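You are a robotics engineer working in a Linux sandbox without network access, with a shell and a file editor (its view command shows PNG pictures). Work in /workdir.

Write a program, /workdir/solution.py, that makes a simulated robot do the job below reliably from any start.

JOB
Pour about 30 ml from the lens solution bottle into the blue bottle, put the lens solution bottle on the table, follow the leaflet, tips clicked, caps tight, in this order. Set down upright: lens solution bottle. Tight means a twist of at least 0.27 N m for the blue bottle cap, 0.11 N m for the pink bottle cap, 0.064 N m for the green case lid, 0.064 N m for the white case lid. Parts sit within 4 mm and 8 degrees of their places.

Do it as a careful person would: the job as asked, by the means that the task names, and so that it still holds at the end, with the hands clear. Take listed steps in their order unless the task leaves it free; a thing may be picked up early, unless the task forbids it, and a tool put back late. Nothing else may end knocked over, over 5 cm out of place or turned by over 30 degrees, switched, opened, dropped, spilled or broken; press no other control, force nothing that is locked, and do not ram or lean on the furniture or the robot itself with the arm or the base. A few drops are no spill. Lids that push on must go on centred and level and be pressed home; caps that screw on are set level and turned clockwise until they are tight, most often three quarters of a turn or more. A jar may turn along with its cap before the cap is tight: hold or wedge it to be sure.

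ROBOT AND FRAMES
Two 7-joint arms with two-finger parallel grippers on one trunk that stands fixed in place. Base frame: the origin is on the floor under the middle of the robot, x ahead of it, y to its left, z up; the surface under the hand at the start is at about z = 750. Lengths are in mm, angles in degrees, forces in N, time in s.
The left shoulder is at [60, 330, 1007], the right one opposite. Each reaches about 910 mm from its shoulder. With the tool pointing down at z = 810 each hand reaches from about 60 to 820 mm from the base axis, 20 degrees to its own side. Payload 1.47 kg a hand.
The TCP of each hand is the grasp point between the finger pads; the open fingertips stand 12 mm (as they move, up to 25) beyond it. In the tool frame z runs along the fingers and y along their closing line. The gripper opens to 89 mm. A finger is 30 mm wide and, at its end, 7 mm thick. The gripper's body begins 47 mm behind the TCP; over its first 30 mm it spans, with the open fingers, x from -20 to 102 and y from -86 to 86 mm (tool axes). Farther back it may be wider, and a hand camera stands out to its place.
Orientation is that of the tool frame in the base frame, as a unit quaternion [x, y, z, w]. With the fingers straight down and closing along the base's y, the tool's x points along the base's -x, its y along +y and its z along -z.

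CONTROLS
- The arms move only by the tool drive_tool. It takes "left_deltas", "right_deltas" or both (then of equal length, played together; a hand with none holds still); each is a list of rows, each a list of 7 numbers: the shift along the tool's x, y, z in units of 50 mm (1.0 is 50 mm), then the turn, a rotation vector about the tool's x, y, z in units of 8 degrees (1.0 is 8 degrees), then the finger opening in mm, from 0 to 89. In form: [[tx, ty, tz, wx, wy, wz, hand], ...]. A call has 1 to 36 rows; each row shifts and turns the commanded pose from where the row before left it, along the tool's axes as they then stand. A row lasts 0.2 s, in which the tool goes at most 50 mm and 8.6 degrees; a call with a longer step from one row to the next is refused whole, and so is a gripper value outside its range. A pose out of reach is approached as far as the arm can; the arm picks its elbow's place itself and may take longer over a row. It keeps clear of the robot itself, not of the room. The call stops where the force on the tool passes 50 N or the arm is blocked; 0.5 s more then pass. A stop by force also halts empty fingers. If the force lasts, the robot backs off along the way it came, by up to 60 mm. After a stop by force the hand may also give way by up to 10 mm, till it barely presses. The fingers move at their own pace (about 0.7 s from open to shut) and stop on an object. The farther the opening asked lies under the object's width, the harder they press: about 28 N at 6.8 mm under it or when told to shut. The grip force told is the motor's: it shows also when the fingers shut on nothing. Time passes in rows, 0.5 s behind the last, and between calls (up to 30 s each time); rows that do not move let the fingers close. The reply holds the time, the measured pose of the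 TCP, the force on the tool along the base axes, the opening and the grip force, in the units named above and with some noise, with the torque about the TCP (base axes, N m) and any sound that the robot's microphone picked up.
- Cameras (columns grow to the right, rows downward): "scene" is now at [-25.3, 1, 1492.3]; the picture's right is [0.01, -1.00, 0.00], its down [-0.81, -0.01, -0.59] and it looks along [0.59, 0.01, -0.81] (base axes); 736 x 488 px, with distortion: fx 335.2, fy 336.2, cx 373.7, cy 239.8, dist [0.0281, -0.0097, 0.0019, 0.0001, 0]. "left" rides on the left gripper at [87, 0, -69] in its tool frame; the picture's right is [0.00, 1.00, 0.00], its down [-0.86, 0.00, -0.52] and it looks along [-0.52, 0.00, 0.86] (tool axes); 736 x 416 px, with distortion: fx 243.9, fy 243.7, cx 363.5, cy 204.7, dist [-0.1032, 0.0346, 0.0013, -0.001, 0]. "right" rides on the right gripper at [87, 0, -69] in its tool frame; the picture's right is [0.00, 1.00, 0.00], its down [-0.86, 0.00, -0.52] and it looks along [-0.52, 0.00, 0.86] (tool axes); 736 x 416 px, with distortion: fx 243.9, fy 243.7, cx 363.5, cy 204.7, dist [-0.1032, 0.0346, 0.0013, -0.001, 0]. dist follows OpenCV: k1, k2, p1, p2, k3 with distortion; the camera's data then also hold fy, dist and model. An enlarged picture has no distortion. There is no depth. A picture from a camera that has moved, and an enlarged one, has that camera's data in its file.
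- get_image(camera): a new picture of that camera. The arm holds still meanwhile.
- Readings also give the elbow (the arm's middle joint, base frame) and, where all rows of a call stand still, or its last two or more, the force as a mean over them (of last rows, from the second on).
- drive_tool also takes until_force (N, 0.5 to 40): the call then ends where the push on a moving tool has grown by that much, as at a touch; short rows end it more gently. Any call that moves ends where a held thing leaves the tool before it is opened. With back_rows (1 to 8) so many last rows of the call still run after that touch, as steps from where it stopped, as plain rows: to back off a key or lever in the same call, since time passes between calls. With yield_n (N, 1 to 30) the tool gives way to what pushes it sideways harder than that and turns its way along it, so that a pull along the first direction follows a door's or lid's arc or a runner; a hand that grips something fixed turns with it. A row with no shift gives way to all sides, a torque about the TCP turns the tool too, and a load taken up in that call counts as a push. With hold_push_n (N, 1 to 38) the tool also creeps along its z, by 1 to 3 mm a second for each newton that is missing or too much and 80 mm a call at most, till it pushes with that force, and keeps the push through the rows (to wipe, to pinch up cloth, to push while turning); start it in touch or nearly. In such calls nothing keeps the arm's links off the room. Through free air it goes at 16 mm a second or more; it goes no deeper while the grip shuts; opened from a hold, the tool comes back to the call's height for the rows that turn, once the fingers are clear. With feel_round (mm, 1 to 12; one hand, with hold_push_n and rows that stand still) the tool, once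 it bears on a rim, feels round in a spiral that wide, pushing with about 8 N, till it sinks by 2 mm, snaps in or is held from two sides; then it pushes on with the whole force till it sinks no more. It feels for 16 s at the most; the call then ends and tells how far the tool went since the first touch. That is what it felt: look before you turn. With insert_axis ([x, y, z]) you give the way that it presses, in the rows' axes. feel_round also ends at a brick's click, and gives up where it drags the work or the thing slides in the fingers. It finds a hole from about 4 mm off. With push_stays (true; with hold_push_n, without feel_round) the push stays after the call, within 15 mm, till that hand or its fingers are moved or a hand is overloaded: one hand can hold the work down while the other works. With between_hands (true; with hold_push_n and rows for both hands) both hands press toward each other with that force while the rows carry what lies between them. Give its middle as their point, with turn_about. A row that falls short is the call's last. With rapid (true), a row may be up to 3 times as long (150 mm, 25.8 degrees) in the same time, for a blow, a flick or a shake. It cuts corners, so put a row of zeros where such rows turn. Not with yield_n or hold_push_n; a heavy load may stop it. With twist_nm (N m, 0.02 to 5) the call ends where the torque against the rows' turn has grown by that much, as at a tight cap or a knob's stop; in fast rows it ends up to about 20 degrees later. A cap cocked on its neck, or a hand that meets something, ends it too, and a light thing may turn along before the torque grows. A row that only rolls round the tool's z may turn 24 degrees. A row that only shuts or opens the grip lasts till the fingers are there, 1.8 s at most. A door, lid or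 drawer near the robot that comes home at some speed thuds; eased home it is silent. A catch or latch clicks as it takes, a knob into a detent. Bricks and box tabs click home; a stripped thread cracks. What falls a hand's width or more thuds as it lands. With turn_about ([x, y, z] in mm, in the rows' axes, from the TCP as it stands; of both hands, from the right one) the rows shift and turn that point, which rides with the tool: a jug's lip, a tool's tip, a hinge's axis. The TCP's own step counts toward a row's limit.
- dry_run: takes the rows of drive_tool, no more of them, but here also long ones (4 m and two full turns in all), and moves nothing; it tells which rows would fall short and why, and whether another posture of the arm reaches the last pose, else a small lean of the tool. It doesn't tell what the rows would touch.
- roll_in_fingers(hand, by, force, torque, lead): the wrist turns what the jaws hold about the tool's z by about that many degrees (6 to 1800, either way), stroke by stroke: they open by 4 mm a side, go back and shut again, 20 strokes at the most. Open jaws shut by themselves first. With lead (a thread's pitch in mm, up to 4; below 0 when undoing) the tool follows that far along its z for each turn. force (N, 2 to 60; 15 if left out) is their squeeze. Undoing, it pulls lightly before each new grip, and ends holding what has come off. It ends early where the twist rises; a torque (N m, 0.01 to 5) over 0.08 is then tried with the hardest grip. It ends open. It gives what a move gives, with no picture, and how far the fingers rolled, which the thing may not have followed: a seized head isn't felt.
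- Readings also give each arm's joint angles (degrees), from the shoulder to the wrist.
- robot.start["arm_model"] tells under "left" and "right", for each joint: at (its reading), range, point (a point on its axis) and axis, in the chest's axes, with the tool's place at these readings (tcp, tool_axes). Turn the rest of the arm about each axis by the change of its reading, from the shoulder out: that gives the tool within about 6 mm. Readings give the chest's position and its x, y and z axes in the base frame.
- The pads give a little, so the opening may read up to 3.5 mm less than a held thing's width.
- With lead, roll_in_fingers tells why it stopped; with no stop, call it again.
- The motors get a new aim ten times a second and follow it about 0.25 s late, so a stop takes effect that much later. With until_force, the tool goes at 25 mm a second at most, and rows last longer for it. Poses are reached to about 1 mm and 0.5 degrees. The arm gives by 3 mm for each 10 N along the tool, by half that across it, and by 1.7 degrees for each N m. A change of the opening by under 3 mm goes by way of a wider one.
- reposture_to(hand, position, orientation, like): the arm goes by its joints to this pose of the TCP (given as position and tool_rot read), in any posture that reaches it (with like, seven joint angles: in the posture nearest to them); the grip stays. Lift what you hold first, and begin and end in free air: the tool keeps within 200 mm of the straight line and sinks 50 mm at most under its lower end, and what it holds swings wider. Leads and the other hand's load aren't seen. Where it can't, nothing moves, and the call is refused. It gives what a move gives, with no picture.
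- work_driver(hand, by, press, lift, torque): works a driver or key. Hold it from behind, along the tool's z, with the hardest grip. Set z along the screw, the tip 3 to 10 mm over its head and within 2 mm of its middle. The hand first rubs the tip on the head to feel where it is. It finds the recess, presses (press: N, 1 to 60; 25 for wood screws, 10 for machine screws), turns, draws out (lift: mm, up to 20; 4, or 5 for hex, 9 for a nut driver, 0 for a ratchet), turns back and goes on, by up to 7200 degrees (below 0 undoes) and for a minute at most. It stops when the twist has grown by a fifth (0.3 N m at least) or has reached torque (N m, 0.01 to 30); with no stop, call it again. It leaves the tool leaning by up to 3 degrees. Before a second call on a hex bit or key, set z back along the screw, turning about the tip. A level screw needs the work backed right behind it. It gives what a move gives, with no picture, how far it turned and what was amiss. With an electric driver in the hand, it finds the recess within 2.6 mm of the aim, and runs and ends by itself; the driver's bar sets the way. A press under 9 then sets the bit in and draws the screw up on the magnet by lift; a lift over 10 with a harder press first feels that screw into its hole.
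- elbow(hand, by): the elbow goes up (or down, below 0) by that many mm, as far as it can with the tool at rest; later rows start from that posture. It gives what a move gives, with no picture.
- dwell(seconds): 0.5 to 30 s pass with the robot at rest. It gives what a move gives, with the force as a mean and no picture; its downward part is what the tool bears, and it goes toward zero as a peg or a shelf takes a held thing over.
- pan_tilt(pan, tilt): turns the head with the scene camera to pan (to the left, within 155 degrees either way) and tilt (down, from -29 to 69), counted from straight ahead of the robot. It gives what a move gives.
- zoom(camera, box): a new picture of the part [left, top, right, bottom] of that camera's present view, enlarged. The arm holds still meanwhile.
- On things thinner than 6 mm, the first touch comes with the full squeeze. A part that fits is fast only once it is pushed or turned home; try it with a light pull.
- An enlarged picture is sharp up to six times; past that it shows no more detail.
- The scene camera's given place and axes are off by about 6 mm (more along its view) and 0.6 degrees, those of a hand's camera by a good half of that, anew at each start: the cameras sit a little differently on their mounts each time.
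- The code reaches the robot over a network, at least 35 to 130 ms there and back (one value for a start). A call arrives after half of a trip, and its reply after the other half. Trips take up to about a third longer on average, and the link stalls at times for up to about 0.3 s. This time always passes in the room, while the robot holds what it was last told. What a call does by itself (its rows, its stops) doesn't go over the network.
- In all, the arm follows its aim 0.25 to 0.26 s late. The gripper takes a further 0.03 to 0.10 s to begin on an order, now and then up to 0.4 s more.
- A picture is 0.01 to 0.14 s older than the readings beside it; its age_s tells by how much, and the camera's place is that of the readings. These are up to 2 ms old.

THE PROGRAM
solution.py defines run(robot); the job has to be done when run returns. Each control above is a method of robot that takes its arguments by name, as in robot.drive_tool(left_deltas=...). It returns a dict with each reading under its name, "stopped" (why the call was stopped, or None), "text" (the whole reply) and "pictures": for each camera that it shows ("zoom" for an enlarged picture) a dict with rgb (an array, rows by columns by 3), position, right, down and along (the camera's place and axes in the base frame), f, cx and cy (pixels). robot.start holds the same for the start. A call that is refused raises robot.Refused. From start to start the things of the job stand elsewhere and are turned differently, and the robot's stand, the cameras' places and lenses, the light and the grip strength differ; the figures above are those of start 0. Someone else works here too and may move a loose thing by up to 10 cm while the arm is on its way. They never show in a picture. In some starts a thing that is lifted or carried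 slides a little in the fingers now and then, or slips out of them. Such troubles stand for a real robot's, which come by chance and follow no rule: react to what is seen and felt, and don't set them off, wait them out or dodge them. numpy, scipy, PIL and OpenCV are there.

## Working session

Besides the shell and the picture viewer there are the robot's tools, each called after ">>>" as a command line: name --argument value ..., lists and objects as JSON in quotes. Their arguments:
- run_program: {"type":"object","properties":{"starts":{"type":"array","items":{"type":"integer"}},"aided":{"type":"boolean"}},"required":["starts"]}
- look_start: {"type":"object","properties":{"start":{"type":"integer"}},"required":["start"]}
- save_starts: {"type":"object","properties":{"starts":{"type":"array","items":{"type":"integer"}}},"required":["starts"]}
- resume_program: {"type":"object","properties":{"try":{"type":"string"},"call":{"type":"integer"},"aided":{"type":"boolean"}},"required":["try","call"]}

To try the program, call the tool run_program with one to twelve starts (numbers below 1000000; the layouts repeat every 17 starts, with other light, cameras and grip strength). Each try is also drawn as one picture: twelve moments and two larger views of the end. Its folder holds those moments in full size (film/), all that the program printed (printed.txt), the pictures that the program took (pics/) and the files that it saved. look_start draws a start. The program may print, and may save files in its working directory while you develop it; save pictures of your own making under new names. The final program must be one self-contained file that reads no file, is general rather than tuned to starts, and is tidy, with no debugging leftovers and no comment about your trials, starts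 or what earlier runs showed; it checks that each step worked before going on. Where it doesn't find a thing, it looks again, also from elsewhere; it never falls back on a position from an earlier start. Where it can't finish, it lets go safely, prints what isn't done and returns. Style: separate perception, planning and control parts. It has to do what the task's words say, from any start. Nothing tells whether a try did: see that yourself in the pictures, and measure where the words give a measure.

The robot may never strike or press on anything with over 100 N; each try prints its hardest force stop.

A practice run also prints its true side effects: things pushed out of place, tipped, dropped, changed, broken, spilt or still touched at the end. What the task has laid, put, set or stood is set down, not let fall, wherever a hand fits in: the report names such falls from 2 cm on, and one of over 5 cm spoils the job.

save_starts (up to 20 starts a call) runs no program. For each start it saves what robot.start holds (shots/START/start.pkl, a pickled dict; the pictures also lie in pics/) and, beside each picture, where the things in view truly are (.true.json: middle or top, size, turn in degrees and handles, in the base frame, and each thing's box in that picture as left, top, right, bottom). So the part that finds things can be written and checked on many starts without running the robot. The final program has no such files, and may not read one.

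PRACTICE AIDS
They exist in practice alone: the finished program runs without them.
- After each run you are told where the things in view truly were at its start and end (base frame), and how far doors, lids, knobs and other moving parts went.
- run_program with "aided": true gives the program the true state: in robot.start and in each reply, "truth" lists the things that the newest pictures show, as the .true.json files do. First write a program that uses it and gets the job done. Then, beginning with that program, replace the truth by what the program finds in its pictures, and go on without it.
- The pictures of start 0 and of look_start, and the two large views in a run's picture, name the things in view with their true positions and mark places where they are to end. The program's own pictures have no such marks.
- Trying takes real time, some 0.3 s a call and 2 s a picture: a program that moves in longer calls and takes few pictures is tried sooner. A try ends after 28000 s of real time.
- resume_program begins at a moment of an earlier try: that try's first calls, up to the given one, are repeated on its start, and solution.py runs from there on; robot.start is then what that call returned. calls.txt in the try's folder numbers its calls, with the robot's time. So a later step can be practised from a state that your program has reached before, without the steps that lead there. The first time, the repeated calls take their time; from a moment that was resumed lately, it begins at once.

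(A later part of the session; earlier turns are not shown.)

```bash
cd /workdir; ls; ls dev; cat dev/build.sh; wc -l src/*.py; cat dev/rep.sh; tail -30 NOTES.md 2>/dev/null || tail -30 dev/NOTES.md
```

```text
NOTES.md
dev
pics
runs
shots
show_truth.py
solution.py
src
start0
build.sh
cams.pk
dbg.py
e1.py
e2.py
e3.py
e4.py
e5.py
e6.py
e7.py
e8.py
e9.py
env.py
kin.py
layouts.py
lib0.py
lib1.py
mimic.py
mont.py
ortho.py
p_right.py
p_topple.py
pk.py
pourview.py
probe.sh
rep.sh
sim.py
sims.sh
src_035
sub.py
t1.py
t10.py
t11.py
t12.py
t13.py
t14.py
t15.py
t16.py
t17.py
t18.py
t19.py
t2.py
t20.py
t21.py
t22.py
t23.py
t24.py
t25.py
t26.py
t27.py
t28.py
t29.py
t3.py
t30.py
t31.py
t4.py
t5.py
t6.py
t7.py
t8.py
t9.py
timing.py
vw.py
#!/bin/bash
# final: dev/build.sh ; with logging: dev/build.sh dbg
cd /workdir; if [ "$1" = dbg ]; then cat src/*.py dev/dbg.py > solution.py; else cat src/*.py > solution.py; fi; python3 -m pyflakes solution.py 2>/dev/null | head; python3 -c "import ast;ast.parse(open('solution.py').read())"
   147 src/a_geometry.py
   184 src/a_parts.py
   296 src/b_fit.py
    27 src/b_level.py
   324 src/b_survey.py
   218 src/c_reach.py
   289 src/c_steps.py
   209 src/d_arm.py
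   248 src/e_handling.py
    97 src/f_pouring.py
   154 src/g_assembly.py
    78 src/h_job.py
  2271 total
#!/bin/bash
# one-screen report of a batch: dev/rep.sh 034
cd /workdir; for d in $(ls -d runs/$1_* | sort -t t -k3 -n); do echo "== ${d#runs/} $(tail -1 $d/log.txt | cut -c1-60) $(grep -h FILLED $d/log.txt | awk '{printf "%s ",$4}') w$(grep -h '  weight' $d/log.txt | awk 'NR==1{a=$4}{b=$4}END{printf "%.0f",(a-b)/.00981}')"; grep -h "PRINT Could\|MOVED\| ! \|refit" $d/log.txt | grep -v "heard: snap$" | sed 's/PRINT Could not//;s/drive_tool//;s/  */ /g;s/; the commanded pose.*//' | cut -c1-${2:-125} | head -${3:-8}; done
lens bottle d67 h157 neck d22, clear, purple label z~12..65, level ~90; purple cap lies loose on table ~150 beyond it
gripper (xArm): tip beyond TCP = 55*cos(asin((w/2-9)/55))-29.9; pad plate 7.5 thick 30 wide 40 long; backing 14 thick from 9 above tip; joint 45 above tip; outer link (x+-7) out to y=68 at 47 above TCP (w=40), 86 at 70 (open); body y+-49,x+-22..30 from 47 above TCP; connector x-56..-34,z82..120; camera cube x74..108,z67..102
## Robot behaviour
commanded pose persists across calls; each move has ~0.6mm stick-slip error that doesn't accumulate; readings 0.1mm. dwell gives 'left_mean force' (~0.05N noise at 30s)
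## Experiments (dev/lib1.py = probe lib; dev/ortho.py, dev/mont.py viewers -> pics/t.png; dev/kin.py FK)
layout = start%17. Layout 10: blue tip LIES off the board at start (tilt 124, nozzle down) -> need righting routine.
well floor z=762 (24 deep), bottle bottom chamfered; feel_round drags light caddy ~3mm. tip: snap heard at <10N ('heard: snap'), seated z 831..855 (neck top 838); off-centre grasp (2.6mm) tilts tip 12deg.
cap rests at 829..863 on neck, pitch 3, ~1.5 turns to 824.5..859.5; bottle spins in well (0.1Nm even with 25N push) -> other hand must hold. +tool z turn = clockwise = tighten
after hold_push the commanded pose is ~12mm deeper than measured (25N) -> must resync in free air.
POUR (run 012): left hand side grasp, camera ON TOP: Rg=Rz(az)@Ry(-(90-20))@DOWN@Rz(180), 72 above table; tip about closing axis; right cam watches at el 25. weight 2.95N, onset ~79deg, ~12ml/deg; slow flow dribbles back ~10mm along the neck. Level visible in blue bottle.
dry_run reply text: 'every row is in reach' | 'left hand would fall short: ...'. drive: '<hand> hand out of reach' in text.
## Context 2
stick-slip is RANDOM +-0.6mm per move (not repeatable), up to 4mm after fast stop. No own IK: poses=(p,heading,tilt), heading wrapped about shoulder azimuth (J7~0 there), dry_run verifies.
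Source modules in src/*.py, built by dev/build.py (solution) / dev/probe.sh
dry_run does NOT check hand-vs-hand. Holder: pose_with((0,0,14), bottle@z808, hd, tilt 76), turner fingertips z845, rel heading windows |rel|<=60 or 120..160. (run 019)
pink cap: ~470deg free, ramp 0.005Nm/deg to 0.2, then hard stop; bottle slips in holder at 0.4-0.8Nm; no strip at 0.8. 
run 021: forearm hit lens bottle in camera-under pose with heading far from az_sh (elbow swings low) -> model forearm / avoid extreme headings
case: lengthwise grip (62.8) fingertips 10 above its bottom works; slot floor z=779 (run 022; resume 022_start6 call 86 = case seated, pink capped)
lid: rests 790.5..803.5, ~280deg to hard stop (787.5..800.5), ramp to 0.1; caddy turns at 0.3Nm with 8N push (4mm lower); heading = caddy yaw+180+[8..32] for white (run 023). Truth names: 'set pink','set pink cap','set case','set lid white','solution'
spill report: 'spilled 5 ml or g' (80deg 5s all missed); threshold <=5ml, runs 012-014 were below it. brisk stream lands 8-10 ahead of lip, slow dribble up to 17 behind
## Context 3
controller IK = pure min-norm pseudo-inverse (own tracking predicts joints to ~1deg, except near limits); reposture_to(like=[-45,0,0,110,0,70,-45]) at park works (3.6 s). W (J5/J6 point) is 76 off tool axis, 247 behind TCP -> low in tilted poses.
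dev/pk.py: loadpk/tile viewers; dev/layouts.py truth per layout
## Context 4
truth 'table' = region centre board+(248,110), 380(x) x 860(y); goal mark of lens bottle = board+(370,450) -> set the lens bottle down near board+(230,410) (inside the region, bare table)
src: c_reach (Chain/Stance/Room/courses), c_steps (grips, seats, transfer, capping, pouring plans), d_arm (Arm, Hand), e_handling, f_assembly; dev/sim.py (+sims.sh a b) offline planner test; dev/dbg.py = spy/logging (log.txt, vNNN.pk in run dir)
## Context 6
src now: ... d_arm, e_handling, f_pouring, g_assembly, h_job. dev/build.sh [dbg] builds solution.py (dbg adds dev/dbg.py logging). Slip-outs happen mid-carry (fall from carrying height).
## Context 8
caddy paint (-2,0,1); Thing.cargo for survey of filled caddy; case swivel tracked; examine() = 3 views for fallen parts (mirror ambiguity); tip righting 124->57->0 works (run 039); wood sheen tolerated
```

```bash
cd /workdir; cat dev/dbg.py; bash dev/build.sh dbg; wc solution.py; nproc
```

```text
import pickle,time
np.set_printoptions(precision=2,suppress=True,linewidth=200)
TN={'caddy':'travel caddy','case':'twin case','lens bottle':'lens solution bottle','blue bottle':'blue bottle','pink bottle':'pink bottle','blue cap':'blue bottle cap','pink cap':'pink bottle cap','blue tip':'blue dropper tip','pink tip':'pink dropper tip','green lid':'green case lid','white lid':'white case lid'}
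SKIP=('time','left_','right_','chest','head')
def notes(rep): return [l[:150] for l in rep['text'].split('\n') if not l.startswith(SKIP) and 'joints allow' not in l and not l.startswith(('pictures','truth'))]
class D: t=0;n=0;truth={};last=None;calls=0;file=None;keep=True
def log(*a):
    D.file=D.file or open('log.txt','w');print('%4.0f c%d'%(D.t,D.calls),*a,file=D.file,flush=True)
class Spy:
    def __init__(s,robot): s.r=robot;s.start=robot.start;s.Refused=robot.Refused
    def __getattr__(s,k):
        def call(**kw):
            rep=getattr(s.r,k)(**kw);D.calls+=1;D.t=rep.get('time',D.t)
            if rep.get('truth'): D.truth={t['name']:t for t in rep['truth']};watch(k,rep)
            if k not in('zoom','get_image','dry_run'):
                n=[x for x in notes(rep) if 'changed by as much' not in x and 'twist' not in x and 'torque' not in x]
                if n and k!='dwell': log('   !',k,*n)
            return rep
        return call
def watch(k,rep):
    J=getattr(D,'job',None)
    if not J or k not in('zoom','get_image'): return
    held=[h.load.name for h in J.hands.values() if h.load]
    for n,t in D.truth.items():
        if 'centre' not in t or 'tilt' not in t: continue
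        c=np.array(t['centre']);o=D.old.get(n);D.old[n]=(c,t['tilt'])
        if n in [TN[x] for x in held]: D.old[n]=None
        elif o and (np.linalg.norm(c-o[0])>2.5 or abs(t['tilt']-o[1])>5) and not(n[-3:] in('cap','lid') and np.linalg.norm(c-o[0])<5): log('   MOVED',n,o[0],'->',c,'tilt',t['tilt'])
D.old={}
def tr(name):
    t=D.truth.get(TN.get(name));return t and (np.array(t['centre']),t['yaw'],t['tilt'])
def cmp(thing):
    t=tr(thing.name)
    return 'm%.2f'%thing.match+(' at %s err %s lean %.0f/%d'%(thing.middle,thing.middle-t[0],thing.lean,t[2])+('' if thing.shape.round else ' yaw %.1f'%wrap(thing.yaw-t[1])) if t else ' at %s'%thing.middle)
def plain(t): return t and (t.name,t.p,t.R,t.match)
def wrap_fn(cls,name,after=None,before=None):
    f=getattr(cls,name) if cls else globals()[name]
    def g(*a,**k):
        if before: before(*a,**k)
        try: r=f(*a,**k)
        except Setback as e:
            if not getattr(e,'told',0): log('   SETBACK in',name,e);e.told=1
            raise
        if after: after(r,*a,**k)
        return r
    setattr(cls,name,g) if cls else globals().__setitem__(name,g)
def keep(view,hand,picture):
    D.n+=1;J=D.job
    pickle.dump({**picture,'rgb':None,'png':cv2.imencode('.png',picture['rgb'][:,:,::-1])[1],'tcp':hand.p,'R':hand.R,'width':hand.width,'hand':hand.name,'truth':list(D.truth.values()),'t':D.t,
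      'camera':(hand.camera.board_colour,hand.camera.shift,hand.camera.twist),'things':[plain(t) for t in J.world.others()] if J.world else [],'load':plain(hand.load),
      'other':(lambda o:(o.p,o.R,o.width,plain(o.load),o.stance.spheres()))(J.other(hand))},open('v%03d.pk'%D.n,'wb'))
def keep2(view,hand,picture): keep(view,hand,{**picture,'position':view.given_eye,**dict(zip(('right','down','along'),view.given_axes))})
wrap_fn(Hand,'view_of',keep2)
wrap_fn(Handling,'__init__',lambda r,s,robot:setattr(D,'job',s))
wrap_fn(Arm,'shortfall',lambda r,h,p:r and log('  veto',r[:120]))
wrap_fn(None,'locate',lambda r,t,v,reach:log(' v%d'%D.n,'see',t.name,cmp(r),'moved %.1f'%flat_distance(r.p,t.p)))
def loadlog(r,s,h):
    t=tr(h.load.name);log(' v%d'%D.n,'load',h.load.name,r,D.fit,'true',t and h.R.T@(t[0]-h.held.middle),t and 'lean %.0f/%d'%(h.held.lean,t[2]),'w',h.width)
wrap_fn(Handling,'check_load',loadlog)
wrap_fn(None,'slid_down',lambda r,h,v:setattr(D,'fit','m%.2f/%.2f s%.1f'%(r.match,h.match,h.p[2]-r.p[2])))
wrap_fn(None,'track_glass',lambda r,h,v,R:setattr(D,'fit','m%.2f %s'%(r.match,R.T@(r.top-h.top))))
wrap_fn(None,'locate_loose',lambda r,t,*a:abs(r.lean-t.lean)>5 and log('  refit',cmp(r)))
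wrap_fn(Handling,'survey',lambda r,s,a:log('survey',*['%s %s/%.2f'%(n,'%.0f'%flat_distance(t.middle,tr(n)[0]) if tr(n) else '?',t.match) for n,t in s.world.things.items()],len(s.world.clutter)))
wrap_fn(Handling,'calibrate_camera',lambda r,s,h:log('cal',h.name,h.camera.shift,h.camera.twist,cmp(s.world.things['caddy'])))
wrap_fn(Handling,'take',None,lambda s,c,n:log('take',n,c and '%s h%.0f t%.0f cost %.1f'%(c.end.chain.name,c.end.pose.heading,c.end.pose.tilt,c.cost)))
wrap_fn(Handling,'close_on',lambda r,s,h,t:h.load is None and t.name not in s.world.seated and log('  grip',h.width,h.reply[h.name+'_grip_force'],h.force))
wrap_fn(Handling,'put_down',None,lambda s,h,t:log('put_down',h.load.name))
wrap_fn(Arm,'touch',lambda r,h,g,*a,**k:log('  touch',r,'short',h.p-g.p,'F',h.force))
wrap_fn(Assembly,'insert',lambda r,s,h,t:log('  inserted',h.held.p-t.p))
wrap_fn(Assembly,'screw',None,lambda s,n,c:log('screw',n,c and '%s h%.0f..%.0f'%(c.end.chain.name,c.poses[1].heading,c.end.pose.heading)))
wrap_fn(Assembly,'stroke',lambda r,s,h,n,e,tw:(tw[-1]>.04 or np.linalg.norm(h.force)>10) and log('  stroke %.3f'%tw[-1],np.array(tw[-8:]),'left %.0f'%(h.aim.heading-e.heading),'F',h.force,'w',h.width))
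wrap_fn(None,'volume_risen_to',lambda r,*a:log(' v%d lean'%D.n,[ '%.2f'%h.held.lean for h in D.job.hands.values() if h.load],'%.1f'%r))
wrap_fn(Pouring,'weigh',lambda r,*a:log('  weight %.3f'%r))
wrap_fn(Pouring,'dose',lambda r,s,*a:log('FILLED %.1f'%s.filled))
wrap_fn(Job,'achieve',None,lambda s,w,a:log('STEP',w))
_print=print
def print(*a,**k):
    if 'file' in k: return _print(*a,**k)
    log('PRINT',*a)
    if not a[0].startswith('Could'): _print(a[0][:60],'t=%d c=%d'%(D.t,D.calls))
def run(robot): Job(Spy(robot)).carry_out()
for _n in('travel','move','look'): wrap_fn(Hand,_n)
for _n in('start_course','check_way','locate','thing'): wrap_fn(Handling,_n)
wrap_fn(Handling,'examine',lambda r,s,n:log(' v%d'%D.n,'examined',n,cmp(r)))
  2357  12912 115107 solution.py
2
```

>>> run_program --starts '[3,10,13,16,19,20,23,24,25,26,28,29]' --aided true

```text
start 3: the program ran to its end; ended at 1594 s after 1147 calls; force stops 0; side effects: none; picture: runs/042_start3/film.png
truly, at the start (base frame, mm): lens solution bottle middle [408.0, 343.0, 828.0], turned 0.0 degrees; blue bottle middle [417.0, -125.0, 796.0], turned 6.0 degrees; table top [665.0, 30.0, 750.0], turned -90.0 degrees; travel caddy middle [549.0, -150.0, 772.0], turned 91.0 degrees; pink bottle middle [300.0, -69.0, 796.0], turned -24.0 degrees; twin case middle [524.0, 197.0, 767.0], turned -84.0 degrees; blue dropper tip middle [423.0, 246.0, 770.0], turned 93.0 degrees; blue bottle cap middle [461.0, 191.0, 775.0], turned -9.0 degrees; pink dropper tip middle [443.0, 0.0, 770.0], turned 146.0 degrees; pink bottle cap middle [373.0, -250.0, 775.0], turned -6.0 degrees; green case lid middle [577.0, -29.0, 764.0], turned -121.0 degrees; white case lid middle [499.0, 71.0, 764.0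], turned -110.0 degrees
truly, at the end (base frame, mm): lens solution bottle middle [685.0, 337.0, 828.0], turned -77.0 degrees; blue bottle middle [524.0, -186.0, 800.0], turned -83.0 degrees; table top [665.0, 30.0, 750.0], turned -90.0 degrees; travel caddy middle [547.0, -149.0, 772.0], turned 88.0 degrees; pink bottle middle [526.0, -111.0, 800.0], turned -68.0 degrees; twin case middle [574.0, -150.0, 788.0], turned 86.0 degrees; blue bottle cap middle [524.0, -186.0, 842.0], turned -95.0 degrees; pink bottle cap middle [526.0, -111.0, 842.0], turned -91.0 degrees; green case lid middle [573.0, -169.0, 794.0], turned 19.0 degrees; white case lid middle [576.0, -131.0, 794.0], turned -91.0 degrees
truly, parts that move: lens solution bottle flip lid turns from 0 (shut) to 150 (open) degrees: -0 at the start, -0 to -0 on the way, -0 at the end
The job is done. t=1593 c=1147

start 10: the program ran to its end; ended at 1166 s after 701 calls; force stops 0; side effects: none; picture: runs/042_start10/film.png
truly, at the start (base frame, mm): lens solution bottle middle [498.0, 467.0, 828.0], turned 84.0 degrees; blue bottle middle [330.0, -29.0, 796.0], turned 151.0 degrees; table top [715.0, 130.0, 750.0], turned -90.0 degrees; travel caddy middle [419.0, -11.0, 772.0], turned -90.0 degrees; pink bottle middle [318.0, 73.0, 796.0], turned -7.0 degrees; twin case middle [538.0, 181.0, 767.0], turned -45.0 degrees; blue dropper tip middle [274.0, 206.0, 758.0], turned 130.0 degrees; blue bottle cap middle [530.0, 75.0, 775.0], turned 47.0 degrees; pink dropper tip middle [345.0, -280.0, 770.0], turned 144.0 degrees; pink bottle cap middle [622.0, 42.0, 775.0], turned 137.0 degrees; green case lid middle [577.0, -117.0, 764.0], turned 176.0 degrees; white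 case lid middle [480.0, -249.0, 764.0], turned 74.0 degrees; cream work board middle [474.0, -11.0, 754.0], turned -90.0 degrees
truly, at the end (base frame, mm): lens solution bottle middle [703.0, 400.0, 828.0], turned 105.0 degrees; blue bottle middle [441.0, 26.0, 800.0], turned -170.0 degrees; table top [715.0, 130.0, 750.0], turned -90.0 degrees; travel caddy middle [419.0, -12.0, 772.0], turned -90.0 degrees; pink bottle middle [433.0, -119.0, 18.0], turned -70.0 degrees; twin case middle [538.0, 181.0, 767.0], turned -45.0 degrees; blue dropper tip middle [274.0, 206.0, 758.0], turned 130.0 degrees; blue bottle cap middle [530.0, 75.0, 775.0], turned 47.0 degrees; pink dropper tip middle [345.0, -280.0, 770.0], turned 144.0 degrees; pink bottle cap middle [622.0, 42.0, 775.0], turned 137.0 degrees; green case lid middle [577.0, -117.0, 764.0], turned 176.0 degrees; white case lid middle [480.0, -249.0, 764.0], turned 74.0 degrees
truly, parts that move: lens solution bottle flip lid turns from 0 (shut) to 150 (open) degrees: -0 at the start, -0 to -0 on the way, -0 at the end; kitchen scale tare button slides from 0 (shut) to 2 (open) mm: -0 at the start, -0 to -0 on the way, -0 at the end
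Not done: seat the pink bottle; seat the blue tip; seat the  t=1165 c=701

start 13: the program ran to its end; ended at 1628 s after 1093 calls; force stops 0; side effects: none; picture: runs/042_start13/film.png
truly, at the start (base frame, mm): lens solution bottle middle [409.0, 348.0, 828.0], turned -49.0 degrees; blue bottle middle [576.0, -11.0, 796.0], turned -14.0 degrees; table top [665.0, 30.0, 750.0], turned -90.0 degrees; travel caddy middle [360.0, -129.0, 772.0], turned -177.0 degrees; pink bottle middle [438.0, 4.0, 796.0], turned 12.0 degrees; twin case middle [523.0, -207.0, 767.0], turned -169.0 degrees; blue dropper tip middle [291.0, 199.0, 770.0], turned -151.0 degrees; blue bottle cap middle [420.0, 218.0, 775.0], turned 163.0 degrees; pink dropper tip middle [383.0, -288.0, 770.0], turned 25.0 degrees; pink bottle cap middle [461.0, -349.0, 775.0], turned 9.0 degrees; green case lid middle [324.0, -2.0, 764.0], turned 42.0 degrees; white case lid middle [523.0, 48.0, 764.0], turned 86.0 degrees; cream work board middle [426.0, -97.0, 754.0], turned -90.0 degrees; lens solution bottle flip lid middle [569.0, 339.0, 771.0], turned to -0.0 degrees (shut 0.0, open 150.0); lens solution bottle cap middle [570.0, 339.0, 759.0], turned -92.0 degrees
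truly, at the end (base frame, mm): lens solution bottle middle [670.0, 304.0, 828.0], turned -146.0 degrees; blue bottle middle [397.0, -151.0, 800.0], turned -18.0 degrees; table top [665.0, 30.0, 750.0], turned -90.0 degrees; travel caddy middle [360.0, -128.0, 772.0], turned 178.0 degrees; pink bottle middle [321.0, -150.0, 800.0], turned 18.0 degrees; twin case middle [361.0, -101.0, 788.0], turned 177.0 degrees; blue bottle cap middle [397.0, -151.0, 842.0], turned 67.0 degrees; pink bottle cap middle [321.0, -150.0, 842.0], turned -86.0 degrees; green case lid middle [380.0, -102.0, 794.0], turned 106.0 degrees; white case lid middle [342.0, -100.0, 794.0], turned -167.0 degrees
truly, parts that move: lens solution bottle flip lid turns from 0 (shut) to 150 (open) degrees: -0 at the start, -0 to -0 on the way, -0 at the end
The job is done. t=1628 c=1093

start 16: the program ran to its end; ended at 1978 s after 1508 calls; force stops 0; side effects: none; picture: runs/042_start16/film.png
truly, at the start (base frame, mm): lens solution bottle middle [449.0, 402.0, 828.0], turned -180.0 degrees; blue bottle middle [318.0, 138.0, 796.0], turned -150.0 degrees; table top [665.0, 80.0, 750.0], turned -90.0 degrees; travel caddy middle [283.0, -45.0, 772.0], turned -88.0 degrees; pink bottle middle [459.0, 85.0, 796.0], turned 36.0 degrees; twin case middle [548.0, -172.0, 767.0], turned -2.0 degrees; blue dropper tip middle [496.0, 216.0, 770.0], turned -146.0 degrees; blue bottle cap middle [529.0, -61.0, 775.0], turned -11.0 degrees; pink dropper tip middle [354.0, -332.0, 770.0], turned 100.0 degrees; pink bottle cap middle [536.0, 53.0, 775.0], turned 132.0 degrees; green case lid middle [444.0, 167.0, 764.0], turned 70.0 degrees; white case lid middle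 [377.0, 128.0, 764.0], turned 27.0 degrees; cream work board middle [419.0, -40.0, 754.0], turned -93.0 degrees
truly, at the end (base frame, mm): lens solution bottle middle [670.0, 368.0, 828.0], turned 108.0 degrees; blue bottle middle [306.0, -10.0, 800.0], turned -124.0 degrees; table top [665.0, 80.0, 750.0], turned -90.0 degrees; travel caddy middle [283.0, -48.0, 772.0], turned -91.0 degrees; pink bottle middle [305.0, -86.0, 800.0], turned -49.0 degrees; twin case middle [256.0, -48.0, 788.0], turned -92.0 degrees; blue bottle cap middle [306.0, -10.0, 842.0], turned -123.0 degrees; pink bottle cap middle [305.0, -86.0, 842.0], turned 37.0 degrees; green case lid middle [257.0, -29.0, 794.0], turned -134.0 degrees; white case lid middle [256.0, -67.0, 794.0], turned 44.0 degrees
truly, parts that move: lens solution bottle flip lid turns from 0 (shut) to 150 (open) degrees: -0 at the start, -0 to -0 on the way, -0 at the end
The job is done. t=1977 c=1508

start 19: the program ran to its end; ended at 1808 s after 1219 calls; force stops 0; side effects: none; picture: runs/042_start19/film.png
truly, at the start (base frame, mm): lens solution bottle middle [447.0, 423.0, 828.0], turned 104.0 degrees; blue bottle middle [367.0, 107.0, 796.0], turned -66.0 degrees; table top [665.0, 80.0, 750.0], turned -90.0 degrees; travel caddy middle [383.0, -11.0, 772.0], turned 97.0 degrees; pink bottle middle [443.0, -317.0, 796.0], turned -21.0 degrees; twin case middle [526.0, -16.0, 767.0], turned -19.0 degrees; blue dropper tip middle [522.0, -73.0, 770.0], turned -28.0 degrees; blue bottle cap middle [520.0, 150.0, 775.0], turned -36.0 degrees; pink dropper tip middle [296.0, -254.0, 770.0], turned 76.0 degrees; pink bottle cap middle [368.0, -167.0, 775.0], turned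 93.0 degrees; green case lid middle [342.0, 243.0, 764.0], turned 123.0 degrees; white case lid middle [545.0, 46.0, 764.0], turned 35.0 degrees; cream work board middle [411.0, -23.0, 754.0], turned -92.0 degrees
truly, at the end (base frame, mm): lens solution bottle middle [651.0, 383.0, 828.0], turned 40.0 degrees; blue bottle middle [365.0, -51.0, 800.0], turned -80.0 degrees; table top [665.0, 80.0, 750.0], turned -90.0 degrees; travel caddy middle [383.0, -11.0, 772.0], turned 96.0 degrees; pink bottle middle [357.0, 25.0, 800.0], turned -62.0 degrees; twin case middle [409.0, -8.0, 788.0], turned 94.0 degrees; blue dropper tip middle [365.0, -51.0, 843.0], turned -18.0 degrees; blue bottle cap middle [365.0, -51.0, 842.0], turned -116.0 degrees; pink dropper tip middle [357.0, 25.0, 843.0], turned 84.0 degrees; pink bottle cap middle [357.0, 25.0, 842.0], turned 11.0 degrees; green case lid middle [411.0, -27.0, 794.0], turned 140.0 degrees; white case lid middle [408.0, 11.0, 794.0], turned 55.0 degrees
truly, parts that move: lens solution bottle flip lid turns from 0 (shut) to 150 (open) degrees: -0 at the start, -0 to -0 on the way, -0 at the end
The job is done. t=1808 c=1219

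start 20: the program ran to its end; ended at 1822 s after 1245 calls; force stops 0; side effects: none; picture: runs/042_start20/film.png
truly, at the start (base frame, mm): lens solution bottle middle [408.0, 343.0, 828.0], turned 0.0 degrees; blue bottle middle [417.0, -125.0, 796.0], turned 6.0 degrees; table top [665.0, 30.0, 750.0], turned -90.0 degrees; travel caddy middle [549.0, -150.0, 772.0], turned 91.0 degrees; pink bottle middle [300.0, -69.0, 796.0], turned -24.0 degrees; twin case middle [524.0, 197.0, 767.0], turned -84.0 degrees; blue dropper tip middle [423.0, 246.0, 770.0], turned 93.0 degrees; blue bottle cap middle [461.0, 191.0, 775.0], turned -9.0 degrees; pink dropper tip middle [443.0, 0.0, 770.0], turned 146.0 degrees; pink bottle cap middle [373.0, -250.0, 775.0], turned -6.0 degrees; green case lid middle [577.0, -29.0, 764.0], turned -121.0 degrees; white case lid middle [499.0, 71.0, 764.0], turned -110.0 degrees; lens solution bottle flip lid middle [612.0, 342.0, 771.0], turned to -0.0 degrees (shut 0.0, open 150.0); lens solution bottle cap middle [612.0, 341.0, 759.0], turned -92.0 degrees; cream work board middle [433.0, -68.0, 754.0], turned -91.0 degrees
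truly, at the end (base frame, mm): lens solution bottle middle [688.0, 336.0, 828.0], turned -74.0 degrees; blue bottle middle [528.0, -187.0, 800.0], turned 46.0 degrees; table top [665.0, 30.0, 750.0], turned -90.0 degrees; travel caddy middle [550.0, -149.0, 772.0], turned 89.0 degrees; pink bottle middle [528.0, -112.0, 800.0], turned -66.0 degrees; twin case middle [577.0, -149.0, 788.0], turned 88.0 degrees; blue dropper tip middle [528.0, -187.0, 843.0], turned 93.0 degrees; blue bottle cap middle [528.0, -187.0, 842.0], turned -97.0 degrees; pink dropper tip middle [528.0, -112.0, 843.0], turned 144.0 degrees; pink bottle cap middle [528.0, -112.0, 842.0], turned -94.0 degrees; green case lid middle [576.0, -168.0, 794.0], turned 32.0 degrees; white case lid middle [578.0, -130.0, 794.0], turned -92.0 degrees
truly, parts that move: lens solution bottle flip lid turns from 0 (shut) to 150 (open) degrees: -0 at the start, -0 to -0 on the way, -0 at the end
The job is done. t=1821 c=1245

start 23: the program ran to its end; ended at 1641 s after 1210 calls; force stops 0; side effects: none; picture: runs/042_start23/film.png
truly, at the start (base frame, mm): lens solution bottle middle [385.0, 372.0, 828.0], turned -132.0 degrees; blue bottle middle [511.0, 87.0, 796.0], turned 46.0 degrees; table top [665.0, 80.0, 750.0], turned -90.0 degrees; travel caddy middle [317.0, -65.0, 772.0], turned -118.0 degrees; pink bottle middle [496.0, -308.0, 796.0], turned -132.0 degrees; twin case middle [479.0, 17.0, 767.0], turned 34.0 degrees; blue dropper tip middle [285.0, 215.0, 770.0], turned 165.0 degrees; blue bottle cap middle [515.0, 146.0, 775.0], turned 18.0 degrees; pink dropper tip middle [505.0, -194.0, 770.0], turned 8.0 degrees; pink bottle cap middle [332.0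, -276.0, 775.0], turned 1.0 degrees; green case lid middle [332.0, 249.0, 764.0], turned -67.0 degrees; white case lid middle [424.0, -104.0, 764.0], turned -80.0 degrees; cream work board middle [415.0, -55.0, 754.0], turned -89.0 degrees
truly, at the end (base frame, mm): lens solution bottle middle [637.0, 351.0, 828.0], turned 168.0 degrees; blue bottle middle [354.0, -45.0, 800.0], turned 43.0 degrees; table top [665.0, 80.0, 750.0], turned -90.0 degrees; travel caddy middle [316.0, -67.0, 772.0], turned -120.0 degrees; pink bottle middle [316.0, -112.0, 800.0], turned -66.0 degrees; twin case middle [292.0, -54.0, 788.0], turned -121.0 degrees; blue bottle cap middle [354.0, -45.0, 842.0], turned -67.0 degrees; pink dropper tip middle [316.0, -112.0, 843.0], turned 5.0 degrees; pink bottle cap middle [316.0, -112.0, 842.0], turned 48.0 degrees; green case lid middle [302.0, -38.0, 794.0], turned -90.0 degrees; white case lid middle [282.0, -71.0, 794.0], turned -91.0 degrees
truly, parts that move: lens solution bottle flip lid turns from 0 (shut) to 150 (open) degrees: -0 at the start, -0 to -0 on the way, -0 at the end
The job is done. t=1640 c=1210

start 24: the program ran to its end; ended at 1590 s after 1135 calls; force stops 0; side effects: none; picture: runs/042_start24/film.png
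truly, at the start (base frame, mm): lens solution bottle middle [445.0, 311.0, 828.0], turned 167.0 degrees; blue bottle middle [441.0, 19.0, 796.0], turned -61.0 degrees; table top [665.0, -20.0, 750.0], turned -90.0 degrees; travel caddy middle [368.0, -164.0, 772.0], turned 23.0 degrees; pink bottle middle [260.0, -314.0, 796.0], turned 169.0 degrees; twin case middle [555.0, -127.0, 767.0], turned -86.0 degrees; blue dropper tip middle [268.0, 18.0, 770.0], turned -103.0 degrees; blue bottle cap middle [337.0, 81.0, 775.0], turned 173.0 degrees; pink dropper tip middle [363.0, -399.0, 770.0], turned -178.0 degrees; pink bottle cap middle [395.0, -322.0, 775.0], turned 34.0 degrees; green case lid middle [339.0, -294.0, 764.0], turned 74.0 degrees; white case lid middle [531.0, -269.0, 764.0], turned 177.0 degrees
truly, at the end (base frame, mm): lens solution bottle middle [606.0, 256.0, 828.0], turned 107.0 degrees; blue bottle middle [328.0, -159.0, 800.0], turned -90.0 degrees; table top [665.0, -20.0, 750.0], turned -90.0 degrees; travel caddy middle [371.0, -165.0, 772.0], turned 21.0 degrees; pink bottle middle [398.0, -131.0, 800.0], turned -111.0 degrees; twin case middle [381.0, -190.0, 788.0], turned 20.0 degrees; blue bottle cap middle [328.0, -159.0, 842.0], turned 74.0 degrees; pink bottle cap middle [398.0, -131.0, 842.0], turned -57.0 degrees; green case lid middle [363.0, -197.0, 794.0], turned -27.0 degrees; white case lid middle [399.0, -184.0, 794.0], turned -46.0 degrees
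truly, parts that move: lens solution bottle flip lid turns from 0 (shut) to 150 (open) degrees: -0 at the start, -0 to -0 on the way, -0 at the end
The job is done. t=1589 c=1135

start 25: the program ran to its end; ended at 1881 s after 1968 calls; force stops 0; side effects: none; picture: runs/042_start25/film.png
truly, at the start (base frame, mm): lens solution bottle middle [384.0, 340.0, 828.0], turned -104.0 degrees; blue bottle middle [279.0, 136.0, 796.0], turned -88.0 degrees; table top [665.0, 30.0, 750.0], turned -90.0 degrees; travel caddy middle [337.0, -72.0, 772.0], turned 15.0 degrees; pink bottle middle [286.0, 61.0, 796.0], turned 71.0 degrees; twin case middle [529.0, 210.0, 767.0], turned 132.0 degrees; blue dropper tip middle [556.0, 91.0, 770.0], turned 151.0 degrees; blue bottle cap middle [283.0, 233.0, 775.0], turned -34.0 degrees; pink dropper tip middle [477.0, -236.0, 770.0], turned 120.0 degrees; pink bottle cap middle [267.0, -216.0, 775.0], turned -114.0 degrees; green case lid middle [499.0, 78.0, 764.0], turned 173.0 degrees; white case lid middle [339.0, -362.0, 764.0], turned 11.0 degrees; cream work board middle [429.0, -62.0, 754.0], turned -92.0 degrees
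truly, at the end (base frame, mm): lens solution bottle middle [672.0, 352.0, 828.0], turned -176.0 degrees; blue bottle middle [301.0, -55.0, 800.0], turned -125.0 degrees; table top [665.0, 30.0, 750.0], turned -90.0 degrees; travel caddy middle [341.0, -73.0, 772.0], turned 7.0 degrees; pink bottle middle [376.0, -46.0, 800.0], turned 82.0 degrees; twin case middle [345.0, -100.0, 788.0], turned 6.0 degrees; blue bottle cap middle [301.0, -55.0, 842.0], turned -123.0 degrees; pink bottle cap middle [376.0, -46.0, 842.0], turned 139.0 degrees; green case lid middle [326.0, -102.0, 794.0], turned -114.0 degrees; white case lid middle [364.0, -98.0, 794.0], turned -58.0 degrees
truly, parts that move: lens solution bottle flip lid turns from 0 (shut) to 150 (open) degrees: -0 at the start, -0 to -0 on the way, -0 at the end; outlet switch turns from -6 (shut) to 6 (open) degrees: -6 at the start, -6 to -6 on the way, -6 at the end
The job is done. t=1881 c=1968

start 26: the program ran to its end; ended at 1725 s after 1189 calls; force stops 0; side effects: none; picture: runs/042_start26/film.png
truly, at the start (base frame, mm): lens solution bottle middle [443.0, 310.0, 828.0], turned -44.0 degrees; blue bottle middle [421.0, 6.0, 796.0], turned 11.0 degrees; table top [665.0, -20.0, 750.0], turned -90.0 degrees; travel caddy middle [366.0, -95.0, 772.0], turned -92.0 degrees; pink bottle middle [342.0, 108.0, 796.0], turned -32.0 degrees; twin case middle [532.0, -89.0, 767.0], turned 127.0 degrees; blue dropper tip middle [512.0, -16.0, 770.0], turned 36.0 degrees; blue bottle cap middle [269.0, -13.0, 775.0], turned 126.0 degrees; pink dropper tip middle [294.0, -271.0, 770.0], turned -38.0 degrees; pink bottle cap middle [528.0, -247.0, 775.0], turned 132.0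 degrees; green case lid middle [345.0, 204.0, 764.0], turned -91.0 degrees; white case lid middle [466.0, -160.0, 764.0], turned 17.0 degrees; cream work board middle [421.0, -97.0, 754.0], turned -92.0 degrees
truly, at the end (base frame, mm): lens solution bottle middle [655.0, 304.0, 828.0], turned -104.0 degrees; blue bottle middle [389.0, -58.0, 800.0], turned 11.0 degrees; table top [665.0, -20.0, 750.0], turned -90.0 degrees; travel caddy middle [364.0, -95.0, 772.0], turned -92.0 degrees; pink bottle middle [386.0, -134.0, 800.0], turned -82.0 degrees; twin case middle [337.0, -94.0, 788.0], turned -94.0 degrees; blue bottle cap middle [389.0, -58.0, 842.0], turned 44.0 degrees; pink bottle cap middle [386.0, -134.0, 842.0], turned 41.0 degrees; green case lid middle [339.0, -75.0, 794.0], turned 7.0 degrees; white case lid middle [336.0, -113.0, 794.0], turned 143.0 degrees
truly, parts that move: lens solution bottle flip lid turns from 0 (shut) to 150 (open) degrees: -0 at the start, -0 to -0 on the way, -0 at the end
The job is done. t=1724 c=1189

start 28: the program ran to its end; ended at 1650 s after 1159 calls; force stops 0; side effects: none; picture: runs/042_start28/film.png
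truly, at the start (base frame, mm): lens solution bottle middle [523.0, 463.0, 828.0], turned 23.0 degrees; blue bottle middle [607.0, 362.0, 796.0], turned 87.0 degrees; table top [765.0, 130.0, 750.0], turned -90.0 degrees; travel caddy middle [444.0, 57.0, 772.0], turned 161.0 degrees; pink bottle middle [657.0, 91.0, 796.0], turned -77.0 degrees; twin case middle [625.0, 189.0, 767.0], turned 127.0 degrees; blue dropper tip middle [398.0, 157.0, 770.0], turned 11.0 degrees; blue bottle cap middle [533.0, 330.0, 775.0], turned 179.0 degrees; pink dropper tip middle [606.0, -204.0, 770.0], turned -176.0 degrees; pink bottle cap middle [373.0, -184.0, 775.0], turned -155.0 degrees; green case lid middle [605.0, -124.0, 764.0], turned 100.0 degrees; white case lid middle [563.0, 75.0, 764.0], turned -121.0 degrees; cream work board middle [533.0, 46.0, 754.0], turned -90.0 degrees
truly, at the end (base frame, mm): lens solution bottle middle [766.0, 463.0, 828.0], turned 53.0 degrees; table top [765.0, 130.0, 750.0], turned -90.0 degrees; travel caddy middle [444.0, 60.0, 772.0], turned 161.0 degrees; pink bottle middle [401.0, 51.0, 800.0], turned -89.0 degrees; twin case middle [453.0, 85.0, 788.0], turned 160.0 degrees; blue dropper tip middle [473.0, 26.0, 843.0], turned 10.0 degrees; blue bottle cap middle [473.0, 26.0, 842.0], turned 95.0 degrees; pink dropper tip middle [401.0, 51.0, 843.0], turned -178.0 degrees; pink bottle cap middle [401.0, 51.0, 842.0], turned 113.0 degrees; green case lid middle [471.0, 79.0, 794.0], turned 149.0 degrees; white case lid middle [435.0, 92.0, 794.0], turned -33.0 degrees
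truly, parts that move: lens solution bottle flip lid turns from 0 (shut) to 150 (open) degrees: -0 at the start, -0 to -0 on the way, -0 at the end
The job is done. t=1649 c=1159

start 29: the program ran to its end; ended at 1532 s after 1109 calls; force stops 0; side effects: none; picture: runs/042_start29/film.png
truly, at the start (base frame, mm): lens solution bottle middle [534.0, 370.0, 828.0], turned 122.0 degrees; blue bottle middle [593.0, 122.0, 796.0], turned -20.0 degrees; table top [765.0, 30.0, 750.0], turned -90.0 degrees; travel caddy middle [426.0, -85.0, 772.0], turned -130.0 degrees; pink bottle middle [537.0, -342.0, 796.0], turned 14.0 degrees; twin case middle [615.0, -66.0, 767.0], turned -21.0 degrees; blue dropper tip middle [648.0, 33.0, 770.0], turned -58.0 degrees; blue bottle cap middle [557.0, 191.0, 775.0], turned -73.0 degrees; pink dropper tip middle [633.0, -299.0, 770.0], turned 110.0 degrees; pink bottle cap middle [611.0, -155.0, 775.0], turned 147.0 degrees; green case lid middle [401.0, 117.0, 764.0], turned -20.0 degrees; white case lid middle [464.0, -310.0, 764.0], turned 43.0 degrees; cream work board middle [534.0, -85.0, 754.0], turned -89.0 degrees
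truly, at the end (base frame, mm): lens solution bottle middle [767.0, 337.0, 828.0], turned 62.0 degrees; blue bottle middle [468.0, -68.0, 800.0], turned -29.0 degrees; table top [765.0, 30.0, 750.0], turned -90.0 degrees; travel caddy middle [426.0, -84.0, 772.0], turned -130.0 degrees; pink bottle middle [419.0, -127.0, 800.0], turned 63.0 degrees; twin case middle [405.0, -66.0, 788.0], turned -132.0 degrees; pink dropper tip middle [419.0, -127.0, 843.0], turned 109.0 degrees; pink bottle cap middle [419.0, -127.0, 842.0], turned 56.0 degrees; green case lid middle [418.0, -52.0, 794.0], turned 99.0 degrees; white case lid middle [392.0, -81.0, 794.0], turned -157.0 degrees
truly, parts that move: lens solution bottle flip lid turns from 0 (shut) to 150 (open) degrees: -0 at the start, -0 to -0 on the way, -0 at the end
The job is done. t=1532 c=1109
```

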